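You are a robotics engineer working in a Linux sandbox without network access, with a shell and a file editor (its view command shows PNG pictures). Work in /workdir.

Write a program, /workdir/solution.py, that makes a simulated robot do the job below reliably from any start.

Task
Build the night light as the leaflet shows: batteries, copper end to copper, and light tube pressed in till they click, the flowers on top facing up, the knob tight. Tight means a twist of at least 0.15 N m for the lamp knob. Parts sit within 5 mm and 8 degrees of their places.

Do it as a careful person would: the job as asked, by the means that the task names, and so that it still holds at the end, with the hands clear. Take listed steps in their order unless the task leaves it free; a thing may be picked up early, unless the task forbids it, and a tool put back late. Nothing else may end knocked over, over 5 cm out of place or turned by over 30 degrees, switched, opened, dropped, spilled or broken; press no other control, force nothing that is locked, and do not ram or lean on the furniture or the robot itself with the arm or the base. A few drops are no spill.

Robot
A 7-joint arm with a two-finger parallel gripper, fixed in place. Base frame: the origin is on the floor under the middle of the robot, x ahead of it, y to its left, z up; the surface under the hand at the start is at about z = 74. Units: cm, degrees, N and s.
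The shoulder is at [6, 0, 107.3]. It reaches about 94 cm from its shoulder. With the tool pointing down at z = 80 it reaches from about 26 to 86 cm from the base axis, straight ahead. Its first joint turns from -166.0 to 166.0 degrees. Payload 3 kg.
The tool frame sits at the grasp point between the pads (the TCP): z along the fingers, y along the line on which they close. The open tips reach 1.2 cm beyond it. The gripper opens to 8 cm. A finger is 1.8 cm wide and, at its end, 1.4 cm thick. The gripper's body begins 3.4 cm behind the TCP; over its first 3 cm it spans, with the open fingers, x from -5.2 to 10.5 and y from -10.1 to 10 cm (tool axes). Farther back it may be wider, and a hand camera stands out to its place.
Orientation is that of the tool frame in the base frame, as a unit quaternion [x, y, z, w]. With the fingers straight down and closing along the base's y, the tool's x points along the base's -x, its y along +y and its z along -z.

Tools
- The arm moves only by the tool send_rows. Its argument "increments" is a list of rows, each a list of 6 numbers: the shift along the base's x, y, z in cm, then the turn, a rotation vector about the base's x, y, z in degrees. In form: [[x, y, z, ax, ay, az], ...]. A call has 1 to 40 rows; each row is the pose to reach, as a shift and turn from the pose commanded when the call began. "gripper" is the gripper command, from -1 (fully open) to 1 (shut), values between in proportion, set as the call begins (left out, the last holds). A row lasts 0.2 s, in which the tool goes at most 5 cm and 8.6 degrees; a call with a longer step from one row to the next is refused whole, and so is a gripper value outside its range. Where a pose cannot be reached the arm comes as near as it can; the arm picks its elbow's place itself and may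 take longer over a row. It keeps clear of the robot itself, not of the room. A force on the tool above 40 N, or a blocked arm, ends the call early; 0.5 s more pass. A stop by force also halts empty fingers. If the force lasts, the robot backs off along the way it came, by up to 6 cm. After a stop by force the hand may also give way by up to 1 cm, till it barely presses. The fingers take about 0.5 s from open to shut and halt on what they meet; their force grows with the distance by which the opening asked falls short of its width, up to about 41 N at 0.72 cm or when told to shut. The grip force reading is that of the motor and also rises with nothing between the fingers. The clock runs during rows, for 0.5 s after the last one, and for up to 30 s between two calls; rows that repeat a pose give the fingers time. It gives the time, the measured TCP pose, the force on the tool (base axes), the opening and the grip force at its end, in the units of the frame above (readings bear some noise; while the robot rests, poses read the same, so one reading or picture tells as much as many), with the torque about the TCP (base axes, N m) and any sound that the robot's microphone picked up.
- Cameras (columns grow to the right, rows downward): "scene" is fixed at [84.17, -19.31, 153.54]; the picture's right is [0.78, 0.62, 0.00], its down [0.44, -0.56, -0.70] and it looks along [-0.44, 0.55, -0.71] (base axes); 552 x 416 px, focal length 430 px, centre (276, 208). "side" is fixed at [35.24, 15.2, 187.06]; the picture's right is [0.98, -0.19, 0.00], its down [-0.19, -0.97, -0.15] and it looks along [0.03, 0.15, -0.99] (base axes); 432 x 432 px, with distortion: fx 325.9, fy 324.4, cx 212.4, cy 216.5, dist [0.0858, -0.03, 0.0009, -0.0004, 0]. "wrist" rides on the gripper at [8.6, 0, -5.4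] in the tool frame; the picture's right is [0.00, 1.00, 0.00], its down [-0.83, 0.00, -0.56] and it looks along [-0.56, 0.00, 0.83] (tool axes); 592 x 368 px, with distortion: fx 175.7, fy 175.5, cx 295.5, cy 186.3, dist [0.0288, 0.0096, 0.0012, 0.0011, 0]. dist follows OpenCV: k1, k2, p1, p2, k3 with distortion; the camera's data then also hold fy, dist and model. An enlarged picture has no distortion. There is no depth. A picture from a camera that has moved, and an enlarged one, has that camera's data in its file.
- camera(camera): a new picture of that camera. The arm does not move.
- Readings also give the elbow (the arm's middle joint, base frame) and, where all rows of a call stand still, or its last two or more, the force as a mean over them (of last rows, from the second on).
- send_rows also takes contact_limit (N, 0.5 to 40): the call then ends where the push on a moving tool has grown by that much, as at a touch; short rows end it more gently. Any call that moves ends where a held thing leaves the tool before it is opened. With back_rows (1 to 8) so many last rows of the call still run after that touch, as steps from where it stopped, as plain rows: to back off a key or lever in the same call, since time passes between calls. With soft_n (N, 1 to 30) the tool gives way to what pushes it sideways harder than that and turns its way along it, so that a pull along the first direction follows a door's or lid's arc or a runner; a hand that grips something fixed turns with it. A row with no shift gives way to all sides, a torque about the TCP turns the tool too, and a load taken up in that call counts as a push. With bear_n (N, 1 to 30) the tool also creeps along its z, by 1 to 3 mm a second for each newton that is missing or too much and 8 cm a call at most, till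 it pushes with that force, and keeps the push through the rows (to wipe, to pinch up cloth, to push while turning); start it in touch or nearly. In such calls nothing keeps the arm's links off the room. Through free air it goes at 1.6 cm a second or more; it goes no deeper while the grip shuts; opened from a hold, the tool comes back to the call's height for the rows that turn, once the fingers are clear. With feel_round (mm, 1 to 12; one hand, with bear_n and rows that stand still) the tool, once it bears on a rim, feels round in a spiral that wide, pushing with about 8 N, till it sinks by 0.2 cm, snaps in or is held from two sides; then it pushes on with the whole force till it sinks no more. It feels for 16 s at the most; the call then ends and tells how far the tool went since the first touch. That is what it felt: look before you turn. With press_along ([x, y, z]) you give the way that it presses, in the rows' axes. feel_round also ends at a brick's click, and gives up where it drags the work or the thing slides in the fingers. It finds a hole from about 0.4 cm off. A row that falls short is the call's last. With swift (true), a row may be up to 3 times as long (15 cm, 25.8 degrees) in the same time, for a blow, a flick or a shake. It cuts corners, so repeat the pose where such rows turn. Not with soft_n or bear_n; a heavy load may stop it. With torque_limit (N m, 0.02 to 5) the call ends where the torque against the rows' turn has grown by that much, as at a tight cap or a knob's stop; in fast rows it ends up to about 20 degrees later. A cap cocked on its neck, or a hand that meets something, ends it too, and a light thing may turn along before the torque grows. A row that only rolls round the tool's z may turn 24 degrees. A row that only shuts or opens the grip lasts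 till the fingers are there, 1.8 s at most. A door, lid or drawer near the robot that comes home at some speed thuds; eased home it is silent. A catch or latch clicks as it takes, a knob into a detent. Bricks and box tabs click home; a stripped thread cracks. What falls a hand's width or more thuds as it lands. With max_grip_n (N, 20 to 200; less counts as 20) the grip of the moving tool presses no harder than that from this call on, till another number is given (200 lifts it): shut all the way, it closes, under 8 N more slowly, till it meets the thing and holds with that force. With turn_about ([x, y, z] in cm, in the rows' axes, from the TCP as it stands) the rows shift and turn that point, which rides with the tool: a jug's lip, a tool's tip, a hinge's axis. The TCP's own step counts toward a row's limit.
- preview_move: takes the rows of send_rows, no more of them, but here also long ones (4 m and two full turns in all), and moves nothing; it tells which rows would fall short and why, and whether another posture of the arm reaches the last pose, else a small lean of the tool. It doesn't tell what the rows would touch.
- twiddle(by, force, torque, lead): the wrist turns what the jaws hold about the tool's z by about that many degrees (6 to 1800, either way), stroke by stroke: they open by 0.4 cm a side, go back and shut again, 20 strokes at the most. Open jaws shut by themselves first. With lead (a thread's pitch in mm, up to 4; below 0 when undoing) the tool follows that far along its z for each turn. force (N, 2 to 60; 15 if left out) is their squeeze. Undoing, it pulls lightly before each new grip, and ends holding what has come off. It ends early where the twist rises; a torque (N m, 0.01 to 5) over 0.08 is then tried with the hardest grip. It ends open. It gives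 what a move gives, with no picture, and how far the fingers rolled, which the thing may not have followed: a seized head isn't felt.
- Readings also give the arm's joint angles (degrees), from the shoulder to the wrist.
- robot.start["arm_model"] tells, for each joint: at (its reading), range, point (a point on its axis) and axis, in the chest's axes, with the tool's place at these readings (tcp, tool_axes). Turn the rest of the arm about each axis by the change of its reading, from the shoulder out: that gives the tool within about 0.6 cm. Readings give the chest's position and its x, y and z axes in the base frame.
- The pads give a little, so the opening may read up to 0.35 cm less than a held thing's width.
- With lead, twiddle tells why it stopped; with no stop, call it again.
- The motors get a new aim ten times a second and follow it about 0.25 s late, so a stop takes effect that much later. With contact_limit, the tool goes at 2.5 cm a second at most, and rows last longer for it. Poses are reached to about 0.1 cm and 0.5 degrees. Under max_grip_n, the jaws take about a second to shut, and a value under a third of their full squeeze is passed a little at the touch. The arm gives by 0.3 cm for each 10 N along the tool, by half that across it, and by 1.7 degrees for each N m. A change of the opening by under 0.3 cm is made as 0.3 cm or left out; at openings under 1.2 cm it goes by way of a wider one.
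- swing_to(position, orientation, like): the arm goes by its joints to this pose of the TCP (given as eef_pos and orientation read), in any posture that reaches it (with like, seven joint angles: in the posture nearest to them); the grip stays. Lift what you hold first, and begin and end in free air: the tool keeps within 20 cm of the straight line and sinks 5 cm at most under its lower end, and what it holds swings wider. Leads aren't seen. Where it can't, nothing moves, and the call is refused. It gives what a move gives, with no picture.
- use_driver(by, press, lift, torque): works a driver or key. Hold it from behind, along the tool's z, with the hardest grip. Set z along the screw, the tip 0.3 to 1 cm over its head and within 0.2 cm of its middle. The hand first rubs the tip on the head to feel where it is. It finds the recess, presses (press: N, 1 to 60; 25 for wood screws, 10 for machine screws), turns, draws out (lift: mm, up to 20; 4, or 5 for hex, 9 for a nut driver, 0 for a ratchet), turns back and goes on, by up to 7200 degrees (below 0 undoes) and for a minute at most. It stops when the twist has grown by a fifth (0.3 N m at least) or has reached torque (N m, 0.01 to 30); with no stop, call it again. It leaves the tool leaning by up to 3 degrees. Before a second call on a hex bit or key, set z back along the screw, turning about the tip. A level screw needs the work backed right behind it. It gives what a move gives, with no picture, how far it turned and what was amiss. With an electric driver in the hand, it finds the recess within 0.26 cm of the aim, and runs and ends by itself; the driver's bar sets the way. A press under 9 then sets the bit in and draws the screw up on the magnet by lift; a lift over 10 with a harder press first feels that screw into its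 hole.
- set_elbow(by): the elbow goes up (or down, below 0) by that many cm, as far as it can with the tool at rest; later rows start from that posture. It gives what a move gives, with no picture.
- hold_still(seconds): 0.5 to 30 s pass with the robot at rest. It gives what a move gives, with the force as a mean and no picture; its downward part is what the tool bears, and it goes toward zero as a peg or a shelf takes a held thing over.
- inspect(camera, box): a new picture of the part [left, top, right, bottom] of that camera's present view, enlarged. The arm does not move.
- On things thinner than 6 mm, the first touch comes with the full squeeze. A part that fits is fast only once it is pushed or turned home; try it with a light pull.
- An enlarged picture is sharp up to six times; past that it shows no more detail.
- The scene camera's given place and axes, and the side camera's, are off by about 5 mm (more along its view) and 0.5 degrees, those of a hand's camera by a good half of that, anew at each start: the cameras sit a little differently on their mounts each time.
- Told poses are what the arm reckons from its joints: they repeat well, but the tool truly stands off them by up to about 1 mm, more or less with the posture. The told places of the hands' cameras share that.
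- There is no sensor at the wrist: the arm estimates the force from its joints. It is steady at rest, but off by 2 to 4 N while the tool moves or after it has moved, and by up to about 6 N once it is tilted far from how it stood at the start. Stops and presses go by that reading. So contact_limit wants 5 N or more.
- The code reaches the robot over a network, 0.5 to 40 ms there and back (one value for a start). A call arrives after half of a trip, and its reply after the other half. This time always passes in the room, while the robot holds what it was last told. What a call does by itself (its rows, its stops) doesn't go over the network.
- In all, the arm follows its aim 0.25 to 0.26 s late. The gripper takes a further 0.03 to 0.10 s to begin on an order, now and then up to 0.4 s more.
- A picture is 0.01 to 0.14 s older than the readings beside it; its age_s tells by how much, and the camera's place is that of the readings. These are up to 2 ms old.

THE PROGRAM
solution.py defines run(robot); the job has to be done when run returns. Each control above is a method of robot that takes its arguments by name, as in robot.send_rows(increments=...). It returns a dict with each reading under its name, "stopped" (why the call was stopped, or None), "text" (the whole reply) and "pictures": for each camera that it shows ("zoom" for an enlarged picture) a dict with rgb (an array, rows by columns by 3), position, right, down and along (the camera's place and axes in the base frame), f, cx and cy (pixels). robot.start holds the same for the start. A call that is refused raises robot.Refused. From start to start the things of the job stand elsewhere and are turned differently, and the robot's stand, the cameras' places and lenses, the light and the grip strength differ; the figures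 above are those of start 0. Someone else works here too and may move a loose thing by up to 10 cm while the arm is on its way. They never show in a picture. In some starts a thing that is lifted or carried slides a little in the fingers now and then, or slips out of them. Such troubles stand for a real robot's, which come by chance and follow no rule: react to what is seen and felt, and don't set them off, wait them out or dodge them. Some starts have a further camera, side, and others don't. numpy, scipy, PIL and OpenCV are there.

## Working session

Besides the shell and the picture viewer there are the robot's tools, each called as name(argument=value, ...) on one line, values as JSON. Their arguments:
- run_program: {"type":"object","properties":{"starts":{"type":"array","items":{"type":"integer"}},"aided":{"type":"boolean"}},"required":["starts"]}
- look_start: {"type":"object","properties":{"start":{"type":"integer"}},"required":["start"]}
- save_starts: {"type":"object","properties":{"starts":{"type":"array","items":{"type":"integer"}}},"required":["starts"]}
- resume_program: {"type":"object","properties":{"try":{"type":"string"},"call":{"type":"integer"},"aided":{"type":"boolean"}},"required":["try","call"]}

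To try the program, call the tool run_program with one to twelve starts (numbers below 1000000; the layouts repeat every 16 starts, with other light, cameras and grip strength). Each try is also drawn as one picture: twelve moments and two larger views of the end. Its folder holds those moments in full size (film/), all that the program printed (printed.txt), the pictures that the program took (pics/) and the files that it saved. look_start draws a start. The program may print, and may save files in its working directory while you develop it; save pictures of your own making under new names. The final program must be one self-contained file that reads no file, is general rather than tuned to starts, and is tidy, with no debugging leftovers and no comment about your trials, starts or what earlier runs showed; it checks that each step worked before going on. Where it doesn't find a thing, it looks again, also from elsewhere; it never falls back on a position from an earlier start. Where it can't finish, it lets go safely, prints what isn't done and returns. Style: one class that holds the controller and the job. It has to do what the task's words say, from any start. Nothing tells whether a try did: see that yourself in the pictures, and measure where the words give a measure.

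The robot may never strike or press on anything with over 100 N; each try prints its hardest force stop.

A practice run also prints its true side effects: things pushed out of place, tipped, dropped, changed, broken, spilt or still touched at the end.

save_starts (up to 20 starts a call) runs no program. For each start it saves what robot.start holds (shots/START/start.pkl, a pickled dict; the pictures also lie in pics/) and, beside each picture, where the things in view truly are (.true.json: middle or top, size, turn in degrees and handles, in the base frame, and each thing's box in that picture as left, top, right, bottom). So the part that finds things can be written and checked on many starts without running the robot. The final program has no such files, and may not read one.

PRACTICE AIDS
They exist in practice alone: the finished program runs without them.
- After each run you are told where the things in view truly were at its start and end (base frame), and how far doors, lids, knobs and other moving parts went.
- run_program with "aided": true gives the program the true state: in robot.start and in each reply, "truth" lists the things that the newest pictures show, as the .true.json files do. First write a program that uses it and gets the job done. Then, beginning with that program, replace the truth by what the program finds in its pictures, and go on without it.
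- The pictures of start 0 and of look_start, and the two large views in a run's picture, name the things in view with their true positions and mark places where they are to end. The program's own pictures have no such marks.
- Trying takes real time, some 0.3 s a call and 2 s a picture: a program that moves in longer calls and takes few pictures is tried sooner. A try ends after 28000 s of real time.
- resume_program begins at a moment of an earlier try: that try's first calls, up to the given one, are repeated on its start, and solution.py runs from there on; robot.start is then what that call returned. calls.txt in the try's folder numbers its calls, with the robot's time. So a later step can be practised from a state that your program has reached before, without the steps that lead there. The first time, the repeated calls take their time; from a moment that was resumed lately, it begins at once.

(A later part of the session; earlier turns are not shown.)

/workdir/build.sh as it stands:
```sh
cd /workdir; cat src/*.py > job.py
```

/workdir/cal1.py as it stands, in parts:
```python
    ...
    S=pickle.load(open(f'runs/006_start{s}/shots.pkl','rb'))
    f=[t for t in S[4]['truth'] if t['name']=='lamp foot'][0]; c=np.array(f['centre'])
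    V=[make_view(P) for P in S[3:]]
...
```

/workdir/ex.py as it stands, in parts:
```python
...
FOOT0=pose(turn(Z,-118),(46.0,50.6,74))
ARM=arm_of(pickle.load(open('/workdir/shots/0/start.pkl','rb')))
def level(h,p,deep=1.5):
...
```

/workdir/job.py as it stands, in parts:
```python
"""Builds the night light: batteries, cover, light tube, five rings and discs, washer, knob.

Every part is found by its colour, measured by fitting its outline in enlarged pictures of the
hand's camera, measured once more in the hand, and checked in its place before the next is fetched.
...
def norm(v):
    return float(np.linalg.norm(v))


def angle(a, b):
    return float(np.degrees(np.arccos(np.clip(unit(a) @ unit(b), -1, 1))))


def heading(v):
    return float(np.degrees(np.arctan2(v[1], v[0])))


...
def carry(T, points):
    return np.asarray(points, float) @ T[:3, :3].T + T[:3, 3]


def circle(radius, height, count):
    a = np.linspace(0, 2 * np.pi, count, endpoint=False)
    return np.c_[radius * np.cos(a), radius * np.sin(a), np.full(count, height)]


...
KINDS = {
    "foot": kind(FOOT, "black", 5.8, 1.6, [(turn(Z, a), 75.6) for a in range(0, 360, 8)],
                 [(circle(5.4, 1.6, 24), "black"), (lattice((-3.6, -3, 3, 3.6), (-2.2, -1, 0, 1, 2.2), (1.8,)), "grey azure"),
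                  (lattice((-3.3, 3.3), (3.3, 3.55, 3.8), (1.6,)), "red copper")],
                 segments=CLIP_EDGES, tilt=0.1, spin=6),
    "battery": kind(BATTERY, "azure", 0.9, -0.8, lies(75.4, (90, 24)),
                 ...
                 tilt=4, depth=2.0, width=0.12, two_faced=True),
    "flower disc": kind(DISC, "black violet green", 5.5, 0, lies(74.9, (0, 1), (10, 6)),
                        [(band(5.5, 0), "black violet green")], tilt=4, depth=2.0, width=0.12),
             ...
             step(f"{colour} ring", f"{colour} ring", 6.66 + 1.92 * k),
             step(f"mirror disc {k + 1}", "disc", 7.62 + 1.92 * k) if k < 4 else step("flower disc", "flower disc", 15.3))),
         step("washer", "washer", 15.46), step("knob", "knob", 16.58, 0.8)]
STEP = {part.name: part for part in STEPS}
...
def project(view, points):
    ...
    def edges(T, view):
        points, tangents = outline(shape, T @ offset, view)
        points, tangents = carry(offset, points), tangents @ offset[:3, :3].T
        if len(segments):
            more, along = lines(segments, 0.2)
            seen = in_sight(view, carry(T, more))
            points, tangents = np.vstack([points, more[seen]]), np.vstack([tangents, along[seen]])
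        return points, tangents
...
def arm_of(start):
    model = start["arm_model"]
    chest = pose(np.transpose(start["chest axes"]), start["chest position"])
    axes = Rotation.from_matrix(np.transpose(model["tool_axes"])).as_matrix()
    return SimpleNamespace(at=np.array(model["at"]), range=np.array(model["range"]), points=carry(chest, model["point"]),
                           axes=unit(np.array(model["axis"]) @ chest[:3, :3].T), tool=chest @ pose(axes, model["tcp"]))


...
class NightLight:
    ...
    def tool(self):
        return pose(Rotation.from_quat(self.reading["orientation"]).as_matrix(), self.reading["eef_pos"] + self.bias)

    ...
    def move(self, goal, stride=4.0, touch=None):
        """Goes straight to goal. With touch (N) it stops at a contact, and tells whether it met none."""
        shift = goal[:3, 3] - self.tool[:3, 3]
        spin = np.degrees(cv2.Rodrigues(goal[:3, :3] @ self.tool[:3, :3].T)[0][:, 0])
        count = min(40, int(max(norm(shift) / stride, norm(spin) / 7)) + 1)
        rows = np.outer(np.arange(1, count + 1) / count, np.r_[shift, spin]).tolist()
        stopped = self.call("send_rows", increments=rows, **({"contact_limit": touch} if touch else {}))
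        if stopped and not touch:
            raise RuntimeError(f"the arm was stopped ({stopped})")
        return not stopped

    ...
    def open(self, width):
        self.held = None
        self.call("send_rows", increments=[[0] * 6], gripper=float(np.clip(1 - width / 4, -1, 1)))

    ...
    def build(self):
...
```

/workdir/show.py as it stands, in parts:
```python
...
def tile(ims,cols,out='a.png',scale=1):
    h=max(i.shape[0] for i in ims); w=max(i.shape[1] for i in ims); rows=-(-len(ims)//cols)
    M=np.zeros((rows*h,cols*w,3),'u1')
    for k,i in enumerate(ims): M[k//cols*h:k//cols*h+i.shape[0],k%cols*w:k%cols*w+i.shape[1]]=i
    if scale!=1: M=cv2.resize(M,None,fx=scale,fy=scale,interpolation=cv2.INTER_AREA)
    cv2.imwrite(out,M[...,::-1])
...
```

```bash
cd /workdir && cat > dev.py <<'EOF'
"""Development wrapper: logs calls, saves fits as overlays, snapshots the state for resuming."""
import sys, os, pickle, time, traceback, shutil, copy
sys.path.insert(0,'/workdir')
import numpy as np, cv2
import job
from job import *
np.set_printoptions(precision=2,suppress=True,linewidth=170)
LOG=None
def log(*a):
    print(*a,file=LOG,flush=True)
def draw(view,pts,col=(0,255,0),im=None):
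    im=(view.rgb*255).astype('u1').copy() if im is None else im
    for u in project(view,pts):
        if np.all(np.abs(u)<5000): cv2.circle(im,(int(u[0]*16),int(u[1]*16)),10,col,-1,cv2.LINE_AA,4)
    return im
def brief(a):
    o={}
    for k,v in a.items():
        if k=='increments': o['n']=len(v); o['to']=np.round(v[-1],2).tolist()
        elif k in('orientation',): pass
        elif isinstance(v,(list,tuple,np.ndarray)): o[k]=np.round(v,0 if k in('like','box') else 1).tolist()
        else: o[k]=round(v,2) if isinstance(v,float) else v
    return ' '.join(f'{k}={v}' for k,v in o.items())
class Proxy:
    def __init__(s,robot,first=0):
        s.r=robot; s.n=first; s.start=robot.start; s.Refused=robot.Refused; s.replies=[]; s.truth=[]; s.cpu=time.process_time()
    def __getattr__(s,name):
        def f(**a):
            cpu=time.process_time()-s.cpu
            try: r=getattr(s.r,name)(**a)
            except s.Refused as e:
                log(f'   -- {name} {brief(a)} REFUSED {e}'); s.replies.append((name,a,str(e))); s.cpu=time.process_time(); raise
            s.n+=1; s.replies.append((name,a,r))
            if r.get('truth'): s.truth=r['truth']
            if name in('camera','inspect'): log(f'{s.n:4d} t={r.get("time")} cpu={cpu:.1f} {name} {brief(a)}')
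            else:
                extra=' '.join(l for l in r['text'].split('\n') if l.startswith(('heard','fingers rolled','strokes')) or 'reach' in l)
                log(f'{s.n:4d} t={r["time"]} cpu={cpu:.1f} {name} {brief(a)} -> p={r["eef_pos"]} F={r["force"]} w={r["width"]} {(r["stopped"] or "")[:90]} {extra[:150]}')
            s.cpu=time.process_time()
            return r
        return f
FITS=[0,0]
def patch(proxy,pics=True):
    orig=job.best_fit
    def best_fit(views,edges,starts,spread,reach):
        T,score=orig(views,edges,starts,spread,reach)
        FITS[1]=FITS[1]+1 if FITS[0]==proxy.n else 0; FITS[0]=proxy.n
        who=sys._getframe(1).f_code.co_name
        log(f'       fit{FITS[1]} {who} score {score:.2f} at {T[:3,3]} axis {T[:3,2]}')
        if pics:
            im=draw(views[0],carry(T,edges(T,views[0])[0]))
            cv2.putText(im,f'{proxy.n}.{FITS[1]} {who} {score:.2f}',(4,16),0,.55,(255,0,255),2)
            cv2.imwrite(f'fits/{proxy.n:04d}_{FITS[1]}.jpg',im[...,::-1],[1,88])
        return T,score
    job.best_fit=best_fit
    om=job.measure
    def measure(*a,**k):
        T,sure=om(*a,**k); log(f'       measure sure {sure:.2f}'); return T,sure
    job.measure=measure
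NAMES={'battery':'lamp battery','cover':'battery cover','tube':'light tube','disc':'mirror disc','flower disc':'flower disc','knob':'lamp knob'}
def versus(proxy,sort,T):
    if sort=='foot': name,p='lamp foot',T[:3,3]
    else:
        sh=KINDS[sort].shape; name=NAMES.get(sort,sort); p=carry(T,(sh.low+sh.high)/2*Z)
    c=[t for t in proxy.truth if name in t['name']]
    if not c: return ''
    t=min(c,key=lambda t:norm(np.array(t['centre'])-p))
    return f" | ERR {p-t['centre']} truth yaw {t['yaw']} tilt {t['tilt']}"
class Dev(NightLight):
    stop_after=None
    def snapshot(s,tag):
        d={k:v for k,v in s.__dict__.items() if k not in('robot',)}
        d['reading']={k:v for k,v in s.reading.items() if k!='pictures'}
        d['held']=s.held and s.held.name
        pickle.dump(d,open(f'state/{s.robot.n}.pkl','wb')); log(f'=== {tag} (state {s.robot.n})')
    def remember(s,name,T):
        super().remember(name,T); T=s.loose[name]
        log(f'     remember {name} {T[:3,3]} axis {T[:3,2]}'+versus(s.robot,STEP[name].sort,T))
    def measure_lamp(s,*a,**k):
        v=super().measure_lamp(*a,**k); log(f'     lamp {"ok" if v else "NOT"} {s.lamp[:3,3]} yaw {heading(s.lamp[:3,0]):.1f} tilt {angle(s.lamp[:3,2],Z):.2f}'+versus(s.robot,'foot',s.lamp)); return v
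    def measure_held(s,*a,**k):
        d=super().measure_held(*a,**k); T=s.tool@s.in_hand
        log(f'     held {s.held.name} moved {d:.2f} in_hand {s.in_hand[:3,3]} axis {s.in_hand[:3,2]}'+versus(s.robot,s.held.sort,T)); return d
    def do(s,part,*a,**k):
        s.snapshot('do '+part.name)
        if s.stop_after is not None and len(s.built)>=s.stop_after: raise KeyboardInterrupt
        try: return super().do(part,*a,**k)
        except RuntimeError as e: log('!!!',part.name,e); raise
    def survey(s):
        if not getattr(s,'resumed',False): super().survey()
def main(robot,resume=None,stop_after=None,script=None):
    global LOG
    LOG=open('log.txt','w'); os.makedirs('fits',exist_ok=True); os.makedirs('state',exist_ok=True)
    shutil.copy(job.__file__,'job_used.py')
    proxy=Proxy(robot,resume[1] if resume else 0); patch(proxy)
    if resume:
        s=Dev.__new__(Dev); fresh=dict(robot.start); 
        if 'arm_model' not in fresh:
            z=pickle.load(open('/workdir/shots/0/start.pkl','rb')); proxy.start={**z,**fresh}
        s.__init__(proxy)
        s.__dict__.update(pickle.load(open(f'/workdir/runs/{resume[0]}/state/{resume[1]}.pkl','rb')))
        s.held=s.held and STEP[s.held]; s.resumed=True
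    else: s=Dev(proxy)
    s.stop_after=stop_after
    try: script(s) if script else s.build()
    except KeyboardInterrupt: print('stopped as asked')
    except Exception:
        tb=traceback.format_exc(); log(tb); print(tb[-900:])
    finally:
        pickle.dump((dict(proxy.start),proxy.replies),open('replies.pkl','wb')); print('calls',proxy.n,'time',s.reading['time'])
EOF
cat > solution.py <<'EOF'
import sys
sys.path.insert(0,'/workdir')
import dev
def run(robot): dev.main(robot)
EOF
cat > fits.py <<'EOF'
"""python3 fits.py RUN a b c-d ... : overlays (or raw pictures) of these calls -> a.png"""
import sys,glob,cv2,show
run=sys.argv[1] if '/' in sys.argv[1] else 'runs/'+sys.argv[1]
ims=[]
for a in sys.argv[2:]:
    if '.' in a:
        n,k=a.split('.'); fs=[f'{run}/fits/{int(n):04d}_{k}.jpg']
    elif a.startswith('r'): fs=glob.glob(f'{run}/pics/{int(a[1:]):03d}_*.png')
    else:
        lo,hi=(a.split('-')*2)[:2] if '-' in a else (a,a); fs=[]
        for n in range(int(lo),int(hi)+1):
            fs+=sorted(glob.glob(f'{run}/fits/{n:04d}_*.jpg')) or glob.glob(f'{run}/pics/{n:03d}_*.png')
    for f in fs:
        im=cv2.imread(f)[...,::-1].copy()
        if f.endswith('png'): cv2.putText(im,f.split('/')[-1][:-4],(4,16),0,.55,(255,0,255),2)
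        ims.append(im)
n=len(ims); show.tile(ims,1 if n==1 else 2 if n<=4 else 3 if n<=12 else 4,'a.png',1 if n<=4 else .75 if n<=12 else .56); print(n)
EOF
sh build.sh
```

```text
(no output)
```

run_program(starts=[0,1,2], aided=true)

```text
start 0: the program ran to its end; ended at 604 s after 483 calls; force stops 0; side effects: none; picture: runs/020_start0/film.png
truly, at the start (base frame, cm): lamp foot middle [46.0, 50.6, 76.7], turned -118.0 degrees; battery cover middle [27.0, 64.3, 76.7], turned 143.0 degrees; red ring middle [55.2, 15.3, 75.7], turned 160.0 degrees; mirror disc middle [64.7, 10.0, 81.2], turned -44.0 degrees; orange ring middle [59.4, 42.2, 74.9], turned 59.0 degrees; mirror disc middle [68.6, 14.1, 81.2], turned -44.0 degrees; yellow ring middle [60.2, 7.7, 75.4], turned 100.0 degrees; mirror disc middle [72.5, 18.1, 81.2], turned -44.0 degrees; green ring middle [62.7, 31.6, 75.7], turned 0.0 degrees; mirror disc middle [76.4, 22.1, 81.2], turned -44.0 degrees; blue ring middle [57.6, 20.6, 75.7], turned 24.0 degrees; violet flower disc middle [80.3, 26.2, 81.2], turned -44.0 degrees; fibre washer middle [10.5, 64.2, 75.9], turned -49.0 degrees; lamp battery middle [3.9, 63.1, 75.5], turned -20.0 degrees; lamp battery middle [7.4, 69.3, 75.5], turned -89.0 degrees; light tube middle [18.6, 57.3, 81.3], turned -49.0 degrees
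truly, at the end (base frame, cm): lamp foot middle [46.0, 50.6, 76.7], turned -118.0 degrees; battery cover middle [46.1, 50.6, 77.5], turned 124.0 degrees; red ring middle [46.0, 50.6, 80.7], turned -170.0 degrees; mirror disc middle [64.7, 10.0, 81.2], turned -44.0 degrees; orange ring middle [59.4, 42.2, 74.9], turned 59.0 degrees; mirror disc middle [68.6, 14.1, 81.2], turned -44.0 degrees; yellow ring middle [60.2, 7.7, 75.4], turned 100.0 degrees; mirror disc middle [72.5, 18.1, 81.2], turned -44.0 degrees; green ring middle [62.7, 31.6, 75.7], turned 0.0 degrees; mirror disc middle [76.4, 22.1, 81.2], turned -44.0 degrees; blue ring middle [57.6, 20.6, 75.7], turned 24.0 degrees; violet flower disc middle [80.3, 26.2, 81.2], turned -44.0 degrees; fibre washer middle [10.5, 64.2, 75.9], turned -49.0 degrees; lamp battery middle [44.4, 47.7, 76.6], turned -119.0 degrees; lamp battery middle [47.6, 53.5, 76.6], turned -119.0 degrees; light tube middle [46.0, 50.6, 84.6], turned -67.0 degrees
mirror disc 1: it is not to be seen
mirror disc 1: it is not to be seen
mirror disc 1: it is not to be seen
mirror disc 1: it is not to be seen
Not done: mirror disc 1, orange ring, mirror disc 2, yellow ring, mirror disc 3, green ring, mirror disc 4, blue ring, flower disc, washer, knob
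calls 483 time 604.3

start 1: the program ran to its end; ended at 55 s after 55 calls; force stops 0; side effects: none; picture: runs/020_start1/film.png
truly, at the start (base frame, cm): lamp foot middle [54.9, 55.3, 76.7], turned -71.0 degrees; battery cover middle [8.1, 77.9, 76.7], turned 46.0 degrees; red ring middle [62.4, 35.0, 75.4], turned 120.0 degrees; mirror disc middle [69.0, 12.8, 81.2], turned -41.0 degrees; orange ring middle [69.2, 53.1, 74.9], turned -43.0 degrees; mirror disc middle [72.6, 17.0, 81.2], turned -41.0 degrees; yellow ring middle [65.4, 23.3, 75.7], turned 92.0 degrees; mirror disc middle [76.3, 21.3, 81.2], turned -41.0 degrees; green ring middle [70.7, 30.8, 75.7], turned 116.0 degrees; mirror disc middle [79.9, 25.5, 81.2], turned -41.0 degrees; blue ring middle [66.8, 38.5, 75.7], turned 75.0 degrees; violet flower disc middle [83.5, 29.8, 81.2], turned -41.0 degrees; fibre washer middle [17.6, 71.7, 75.9], turned -41.0 degrees; lamp battery middle [34.4, 72.6, 75.5], turned -56.0 degrees; lamp battery middle [25.0, 74.5, 75.5], turned -20.0 degrees; light tube middle [26.5, 65.9, 81.3], turned -41.0 degrees
truly, at the end (base frame, cm): lamp foot middle [54.9, 55.3, 76.7], turned -71.0 degrees; battery cover middle [8.1, 77.9, 76.7], turned 46.0 degrees; red ring middle [62.4, 35.0, 75.4], turned 120.0 degrees; mirror disc middle [69.0, 12.8, 81.2], turned -41.0 degrees; orange ring middle [69.2, 53.1, 74.9], turned -43.0 degrees; mirror disc middle [72.6, 17.0, 81.2], turned -41.0 degrees; yellow ring middle [65.4, 23.3, 75.7], turned 92.0 degrees; mirror disc middle [76.3, 21.3, 81.2], turned -41.0 degrees; green ring middle [70.7, 30.8, 75.7], turned 116.0 degrees; mirror disc middle [79.9, 25.5, 81.2], turned -41.0 degrees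; blue ring middle [66.8, 38.5, 75.7], turned 75.0 degrees; violet flower disc middle [83.5, 29.8, 81.2], turned -41.0 degrees; fibre washer middle [17.6, 71.7, 75.9], turned -41.0 degrees; lamp battery middle [34.4, 72.6, 75.5], turned -56.0 degrees; lamp battery middle [25.0, 74.5, 75.5], turned -20.0 degrees; light tube middle [26.5, 65.9, 81.3], turned -41.0 degrees
first battery: there is no way to take it
first battery: there is no way to take it
first battery: there is no way to take it
first battery: there is no way to take it
Not done: first battery, second battery, cover, tube, red ring, mirror disc 1, orange ring, mirror disc 2, yellow ring, mirror disc 3, green ring, mirror disc 4, blue ring, flower disc, washer, knob
calls 55 time 54.8

start 2: the program ran to its end; ended at 617 s after 468 calls; force stops 0; side effects: none; picture: runs/020_start2/film.png
truly, at the start (base frame, cm): lamp foot middle [43.3, 59.1, 76.7], turned 43.0 degrees; battery cover middle [19.0, 82.6, 76.7], turned 156.0 degrees; red ring middle [61.7, 37.1, 75.7], turned 8.0 degrees; mirror disc middle [62.2, 13.2, 81.2], turned -45.0 degrees; orange ring middle [65.9, 45.0, 75.4], turned -83.0 degrees; mirror disc middle [66.1, 17.2, 81.2], turned -45.0 degrees; yellow ring middle [45.9, 23.0, 75.4], turned 153.0 degrees; mirror disc middle [70.0, 21.1, 81.2], turned -45.0 degrees; green ring middle [53.2, 19.0, 75.7], turned -95.0 degrees; mirror disc middle [74.0, 25.1, 81.2], turned -45.0 degrees; blue ring middle [64.3, 30.8, 75.7], turned 50.0 degrees; violet flower disc middle [77.9, 29.1, 81.2], turned -45.0 degrees; fibre washer middle [17.0, 66.6, 75.9], turned -47.0 degrees; lamp battery middle [26.1, 73.7, 75.5], turned 161.0 degrees; lamp battery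 middle [31.2, 68.9, 75.5], turned 121.0 degrees; light tube middle [25.3, 60.0, 81.3], turned -47.0 degrees
truly, at the end (base frame, cm): lamp foot middle [43.3, 59.1, 76.7], turned 43.0 degrees; battery cover middle [43.3, 59.1, 77.5], turned 137.0 degrees; red ring middle [43.3, 59.1, 80.7], turned -10.0 degrees; mirror disc middle [62.2, 13.2, 81.2], turned -45.0 degrees; orange ring middle [65.9, 45.0, 75.4], turned -83.0 degrees; mirror disc middle [66.1, 17.2, 81.2], turned -45.0 degrees; yellow ring middle [45.9, 23.0, 75.4], turned 153.0 degrees; mirror disc middle [70.0, 21.1, 81.2], turned -45.0 degrees; green ring middle [53.2, 19.0, 75.7], turned -95.0 degrees; mirror disc middle [74.0, 25.1, 81.2], turned -45.0 degrees; blue ring middle [64.3, 30.8, 75.7], turned 50.0 degrees; violet flower disc middle [77.9, 29.1, 81.2], turned -45.0 degrees; fibre washer middle [17.0, 66.6, 75.9], turned -47.0 degrees; lamp battery middle [45.7, 61.4, 76.6], turned 43.0 degrees; lamp battery middle [40.9, 56.9, 76.6], turned 43.0 degrees; light tube middle [43.3, 59.1, 84.6], turned -44.0 degrees
cover: it slipped out of the fingers
mirror disc 1: it is not to be seen
mirror disc 1: it is not to be seen
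mirror disc 1: it is not to be seen
mirror disc 1: it is not to be seen
Not done: mirror disc 1, orange ring, mirror disc 2, yellow ring, mirror disc 3, green ring, mirror disc 4, blue ring, flower disc, washer, knob
calls 468 time 617.0
```

```bash
cd /workdir && sed -n 1,135p runs/020_start0/log.txt | cut -c1-210
```

```text
   1 t=0.8 cpu=0.0 send_rows n=1 to=[0, 0, 0, 0, 0, 0] gripper=-1.0 -> p=[41.73, 15.33, 98.57] F=[0.0, -0.1, 0.0] w=8.0  
   2 t=2.6 cpu=0.2 swing_to position=[51.9, 19.7, 108.0] like=[23.0, -9.0, -0.0, 127.0, -0.0, 62.0, 0.0] -> p=[51.91, 19.7, 107.97] F=[-0.5, -0.5, 0.6] w=8.0  
   3 t=None cpu=0.0 camera camera=wrist
   4 t=None cpu=0.1 camera camera=wrist
   5 t=None cpu=0.3 inspect camera=wrist box=[173.0, 183.0, 417.0, 335.0]
       fit0 camera_fix score 0.90 at [ 44.28  16.68 113.37] axis [ 0.52  0.22 -0.83]
   6 t=4.9 cpu=1.0 swing_to position=[51.9, 19.8, 108.0] like=[23.0, -9.0, -0.0, 127.0, -0.0, 62.0, 0.0] -> p=[51.85, 19.77, 108.02] F=[-0.7, -0.3, 0.3] w=8.0  
   7 t=None cpu=0.0 camera camera=wrist
   8 t=None cpu=0.1 inspect camera=wrist box=[362.0, 104.0, 501.0, 190.0]
       fit0 measure score 0.53 at [45.93 51.06 73.72] axis [-0.  0.  1.]
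       measure sure 0.24
   9 t=None cpu=1.1 inspect camera=wrist box=[345.0, 198.0, 446.0, 261.0]
       fit0 measure score 0.20 at [70.16 61.15 74.09] axis [-0. -0.  1.]
       measure sure 0.03
  10 t=None cpu=0.8 inspect camera=wrist box=[226.0, 212.0, 325.0, 274.0]
       fit0 measure score 0.20 at [91.09 29.09 73.68] axis [ 0. -0.  1.]
       measure sure 0.06
  11 t=None cpu=0.9 inspect camera=wrist box=[193.0, 124.0, 324.0, 206.0]
  12 t=9.8 cpu=0.2 swing_to position=[35.8, 40.1, 108.0] like=[53.0, -9.0, -0.0, 127.0, -0.0, 62.0, 0.0] -> p=[35.79, 40.11, 107.99] F=[-0.7, -0.9, 1.0] w=8.0  
  13 t=None cpu=0.0 camera camera=wrist
  14 t=None cpu=0.1 inspect camera=wrist box=[226.0, 137.0, 351.0, 215.0]
       fit0 measure score 0.66 at [46.09 50.84 73.73] axis [0. 0. 1.]
       measure sure 0.29
  15 t=None cpu=1.0 inspect camera=wrist box=[194.0, 206.0, 293.0, 268.0]
       fit0 measure score 0.19 at [71.65 59.8  73.9 ] axis [-0. -0.  1.]
       measure sure 0.02
  16 t=None cpu=0.9 inspect camera=wrist box=[323.0, 89.0, 468.0, 179.0]
  17 t=None cpu=0.0 inspect camera=wrist box=[55.0, 154.0, 174.0, 228.0]
       fit0 measure score 0.18 at [83.74 28.46 74.05] axis [0. 0. 1.]
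       measure sure 0.04
  18 t=None cpu=0.7 inspect camera=wrist box=[10.0, 62.0, 164.0, 158.0]
  19 t=15.5 cpu=0.2 swing_to position=[55.6, -5.8, 108.0] like=[-7.0, -9.0, -0.0, 127.0, -0.0, 62.0, 0.0] -> p=[55.64, -5.85, 108.01] F=[-0.2, 0.2, -0.5] w=8.0  
  20 t=None cpu=0.0 camera camera=wrist
  21 t=None cpu=0.1 inspect camera=wrist box=[388.0, 197.0, 490.0, 260.0]
       fit0 measure score 0.24 at [90.93 36.09 73.71] axis [-0. -0.  1.]
       measure sure 0.14
  22 t=18.9 cpu=1.2 swing_to position=[45.2, 31.0, 108.0] like=[39.0, -9.0, -0.0, 127.0, 0.0, 62.0, 0.0] -> p=[45.14, 31.03, 107.98] F=[-0.1, -1.1, 0.5] w=8.0  
  23 t=20.9 cpu=0.0 swing_to position=[11.8, 49.6, 108.0] like=[83.0, -9.0, -0.0, 127.0, -0.0, 62.0, 0.0] -> p=[11.72, 49.67, 108.03] F=[-0.3, -0.9, 0.6] w=8.0  
  24 t=None cpu=0.0 camera camera=wrist
  25 t=None cpu=0.1 inspect camera=wrist box=[74.0, 95.0, 216.0, 183.0]
       fit0 measure score 0.62 at [46.27 50.75 73.73] axis [0. 0. 1.]
       measure sure 0.51
  26 t=23.9 cpu=1.1 swing_to position=[37.1, 39.1, 108.0] like=[52.0, -9.0, -0.0, 127.0, -0.0, 62.0, 0.0] -> p=[37.06, 39.1, 108.0] F=[-0.6, -1.0, 0.2] w=8.0  
  27 t=None cpu=0.0 camera camera=wrist
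  28 t=27.9 cpu=2.2 swing_to position=[51.8, 20.0, 108.0] like=[24.0, -9.0, -0.0, 127.0, -0.0, 62.0, 0.0] -> p=[51.82, 19.9, 108.0] F=[-1.1, -0.8, 0.8] w=8.0  
  29 t=None cpu=0.0 camera camera=wrist
  30 t=None cpu=0.5 inspect camera=wrist box=[103.0, 184.0, 210.0, 250.0]
  31 t=None cpu=0.0 inspect camera=wrist box=[72.0, 1.0, 252.0, 113.0]
  32 t=None cpu=0.0 inspect camera=wrist box=[321.0, 195.0, 423.0, 259.0]
       fit0 measure score 0.13 at [72.2 52.2 74.5] axis [0.   0.17 0.99]
       measure sure 0.04
  33 t=None cpu=0.6 inspect camera=wrist box=[141.0, 0.0, 334.0, 120.0]
       fit0 measure score 0.10 at [42.46  6.98 74.73] axis [ 0. -0.  1.]
       measure sure 0.10
  34 t=None cpu=1.2 inspect camera=wrist box=[119.0, 64.0, 334.0, 198.0]
       fit0 measure score 0.20 at [59.91  7.02 76.27] axis [ 0.16 -0.98 -0.07]
       measure sure 0.20
  35 t=None cpu=0.8 inspect camera=wrist box=[340.0, 92.0, 538.0, 215.0]
       fit0 measure score 0.25 at [45.64 53.23 75.52] axis [-0.02  1.   -0.06]
       measure sure 0.16
       fit1 measure score 0.21 at [45.76 54.82 75.38] axis [-0.94  0.32 -0.05]
       measure sure 0.10
  36 t=None cpu=1.4 inspect camera=wrist box=[331.0, 86.0, 533.0, 211.0]
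       fit0 measure score 0.26 at [45.82 53.15 75.59] axis [ 0.11  0.99 -0.07]
       measure sure 0.16
  37 t=None cpu=0.8 inspect camera=wrist box=[348.0, 96.0, 545.0, 218.0]
       fit0 measure score 0.28 at [46.27 54.95 75.34] axis [ 0.15  0.98 -0.12]
       measure sure 0.19
  38 t=None cpu=0.6 inspect camera=wrist box=[75.0, 36.0, 379.0, 225.0]
       fit0 measure score 0.24 at [58.8   7.8  75.55] axis [-0.96  0.28 -0.09]
       measure sure 0.24
  39 t=None cpu=0.8 inspect camera=wrist box=[299.0, 66.0, 579.0, 241.0]
       fit0 measure score 0.29 at [45.67 53.72 75.69] axis [-0.02  1.    0.  ]
       measure sure 0.16
  40 t=None cpu=1.0 inspect camera=wrist box=[219.0, 94.0, 318.0, 156.0]
       fit0 measure score 0.74 at [55.17 15.33 75.58] axis [-0.01 -0.    1.  ]
       measure sure 0.74
     remember red ring [55.17 15.33 75.58] axis [-0. -0.  1.] | ERR [-0.03  0.03 -0.12] truth yaw 160.0 tilt 0
  41 t=None cpu=1.1 inspect camera=wrist box=[313.0, 151.0, 412.0, 212.0]
       fit0 measure score 0.79 at [59.47 42.55 74.56] axis [-0.   -0.01  1.  ]
       measure sure 0.79
     remember orange ring [59.47 42.55 74.56] axis [0. 0. 1.] | ERR [ 0.07  0.35 -0.34] truth yaw 59.0 tilt 0
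  42 t=None cpu=1.3 inspect camera=wrist box=[177.0, 101.0, 276.0, 162.0]
       fit0 measure score 0.84 at [60.19  7.7  75.28] axis [-0.28 -0.29  0.92]
       measure sure 0.84
     remember yellow ring [60.19  7.7  75.28] axis [-0.28 -0.29  0.92] | ERR [-0.01  0.   -0.12] truth yaw 100.0 tilt 24
  43 t=None cpu=1.2 inspect camera=wrist box=[272.0, 149.0, 370.0, 210.0]
       fit0 measure score 0.77 at [62.8  31.86 75.38] axis [-0.01 -0.01  1.  ]
       measure sure 0.77
     remember green ring [62.8  31.86 75.38] axis [0. 0. 1.] | ERR [ 0.1   0.26 -0.32] truth yaw 0.0 tilt 0
  44 t=None cpu=1.1 inspect camera=wrist box=[238.0, 114.0, 337.0, 176.0]
       fit0 measure score 0.75 at [57.6  20.65 75.61] axis [-0.01 -0.    1.  ]
       measure sure 0.75
     remember blue ring [57.6  20.65 75.61] axis [-0. -0.  1.] | ERR [-0.    0.05 -0.09] truth yaw 24.0 tilt 0
  45 t=None cpu=1.3 inspect camera=wrist box=[193.0, 127.0, 292.0, 188.0]
       fit0 measure score 0.18 at [65.59 11.73 74.92] axis [-0.01  0.02  1.  ]
       measure sure 0.18
  46 t=None cpu=0.6 inspect camera=wrist box=[159.0, 147.0, 257.0, 209.0]
       fit0 measure score 0.14 at [74.04  5.33 75.62] axis [-0.03  0.46  0.89]
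       measure sure 0.14
  47 t=None cpu=0.5 inspect camera=wrist box=[209.0, 146.0, 308.0, 207.0]
       fit0 measure score 0.27 at [68.36 17.24 75.14] axis [-0.51 -0.    0.86]
       measure sure 0.27
  48 t=None cpu=0.5 inspect camera=wrist box=[173.0, 169.0, 272.0, 231.0]
       fit0 measure score 0.18 at [80.43 10.13 75.1 ] axis [-0.03  0.05  1.  ]
       measure sure 0.18
  49 t=None cpu=0.8 inspect camera=wrist box=[337.0, 192.0, 436.0, 254.0]
       fit0 measure score 0.39 at [70.5  58.03 75.7 ] axis [0.94 0.17 0.29]
       measure sure 0.33
  50 t=None cpu=0.8 inspect camera=wrist box=[240.0, 192.0, 339.0, 254.0]
       fit0 measure score 0.40 at [80.11 30.34 75.58] axis [0.19 0.44 0.88]
       measure sure 0.40
  51 t=None cpu=0.9 inspect camera=wrist box=[224.0, 218.0, 322.0, 280.0]
       fit0 measure score 0.48 at [94.77 30.08 75.57] axis [0.47 0.4  0.79]
       measure sure 0.48
     remember knob [94.77 30.08 75.57] axis [0.47 0.4  0.79]
  52 t=None cpu=0.9 camera camera=wrist
  53 t=49.9 cpu=0.8 swing_to position=[58.7, 13.5, 107.2] like=[14.0, -1.0, -0.0, 119.0, -0.0, 61.0, 0.0] -> p=[58.68, 13.5, 107.12] F=[-0.7, -0.4, -0.1] w=8.0  
  54 t=None cpu=0.0 inspect camera=wrist box=[163.0, 109.0, 437.0, 279.0]
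       fit0 find_discs score 0.92 at [70.54 16.09 81.11] axis [-0.69 -0.72 -0.  ]
     remember mirror disc 1 [64.75 10.01 81.11] axis [-0.69 -0.72 -0.  ] | ERR [ 0.05  0.01 -0.09] truth yaw -44.0 tilt 90
     remember mirror disc 2 [68.61 14.06 81.11] axis [-0.69 -0.72 -0.  ] | ERR [ 0.01 -0.04 -0.09] truth yaw -44.0 tilt 90
     remember mirror disc 3 [72.47 18.12 81.12] axis [-0.69 -0.72 -0.  ] | ERR [-0.03  0.02 -0.08] truth yaw -44.0 tilt 90
     remember mirror disc 4 [76.33 22.18 81.12] axis [-0.69 -0.72 -0.  ] | ERR [-0.07  0.08 -0.08] truth yaw -44.0 tilt 90
     remember flower disc [80.19 26.24 81.13] axis [-0.69 -0.72 -0.  ] | ERR [-0.11  0.04 -0.07] truth yaw -44.0 tilt 90
  55 t=54.7 cpu=2.0 swing_to position=[15.0, 49.1, 108.0] like=[80.0, -9.0, -0.0, 127.0, -0.0, 62.0, 0.0] -> p=[14.95, 49.14, 107.96] F=[-1.1, -0.4, 0.4] w=8.0  
  56 t=None cpu=0.0 camera camera=wrist
  57 t=None cpu=0.2 inspect camera=wrist box=[292.0, 160.0, 391.0, 221.0]
       fit0 measure score 0.75 at [ 7.22 69.6  75.18] axis [ 1.    0.04 -0.03]
       measure sure 0.75
     remember first battery [ 7.22 69.6  75.18] axis [ 1.    0.04 -0.03] | ERR [-0.24  0.29 -0.32] truth yaw -89.0 tilt 0
  58 t=None cpu=0.6 inspect camera=wrist box=[303.0, 135.0, 401.0, 196.0]
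       fit0 measure score 0.77 at [ 3.92 62.9  75.82] axis [ 0.33  0.94 -0.05]
       measure sure 0.77
     remember second battery [ 3.92 62.9  75.82] axis [ 0.33  0.94 -0.05] | ERR [-0.   -0.25  0.33] truth yaw -20.0 tilt 0
```

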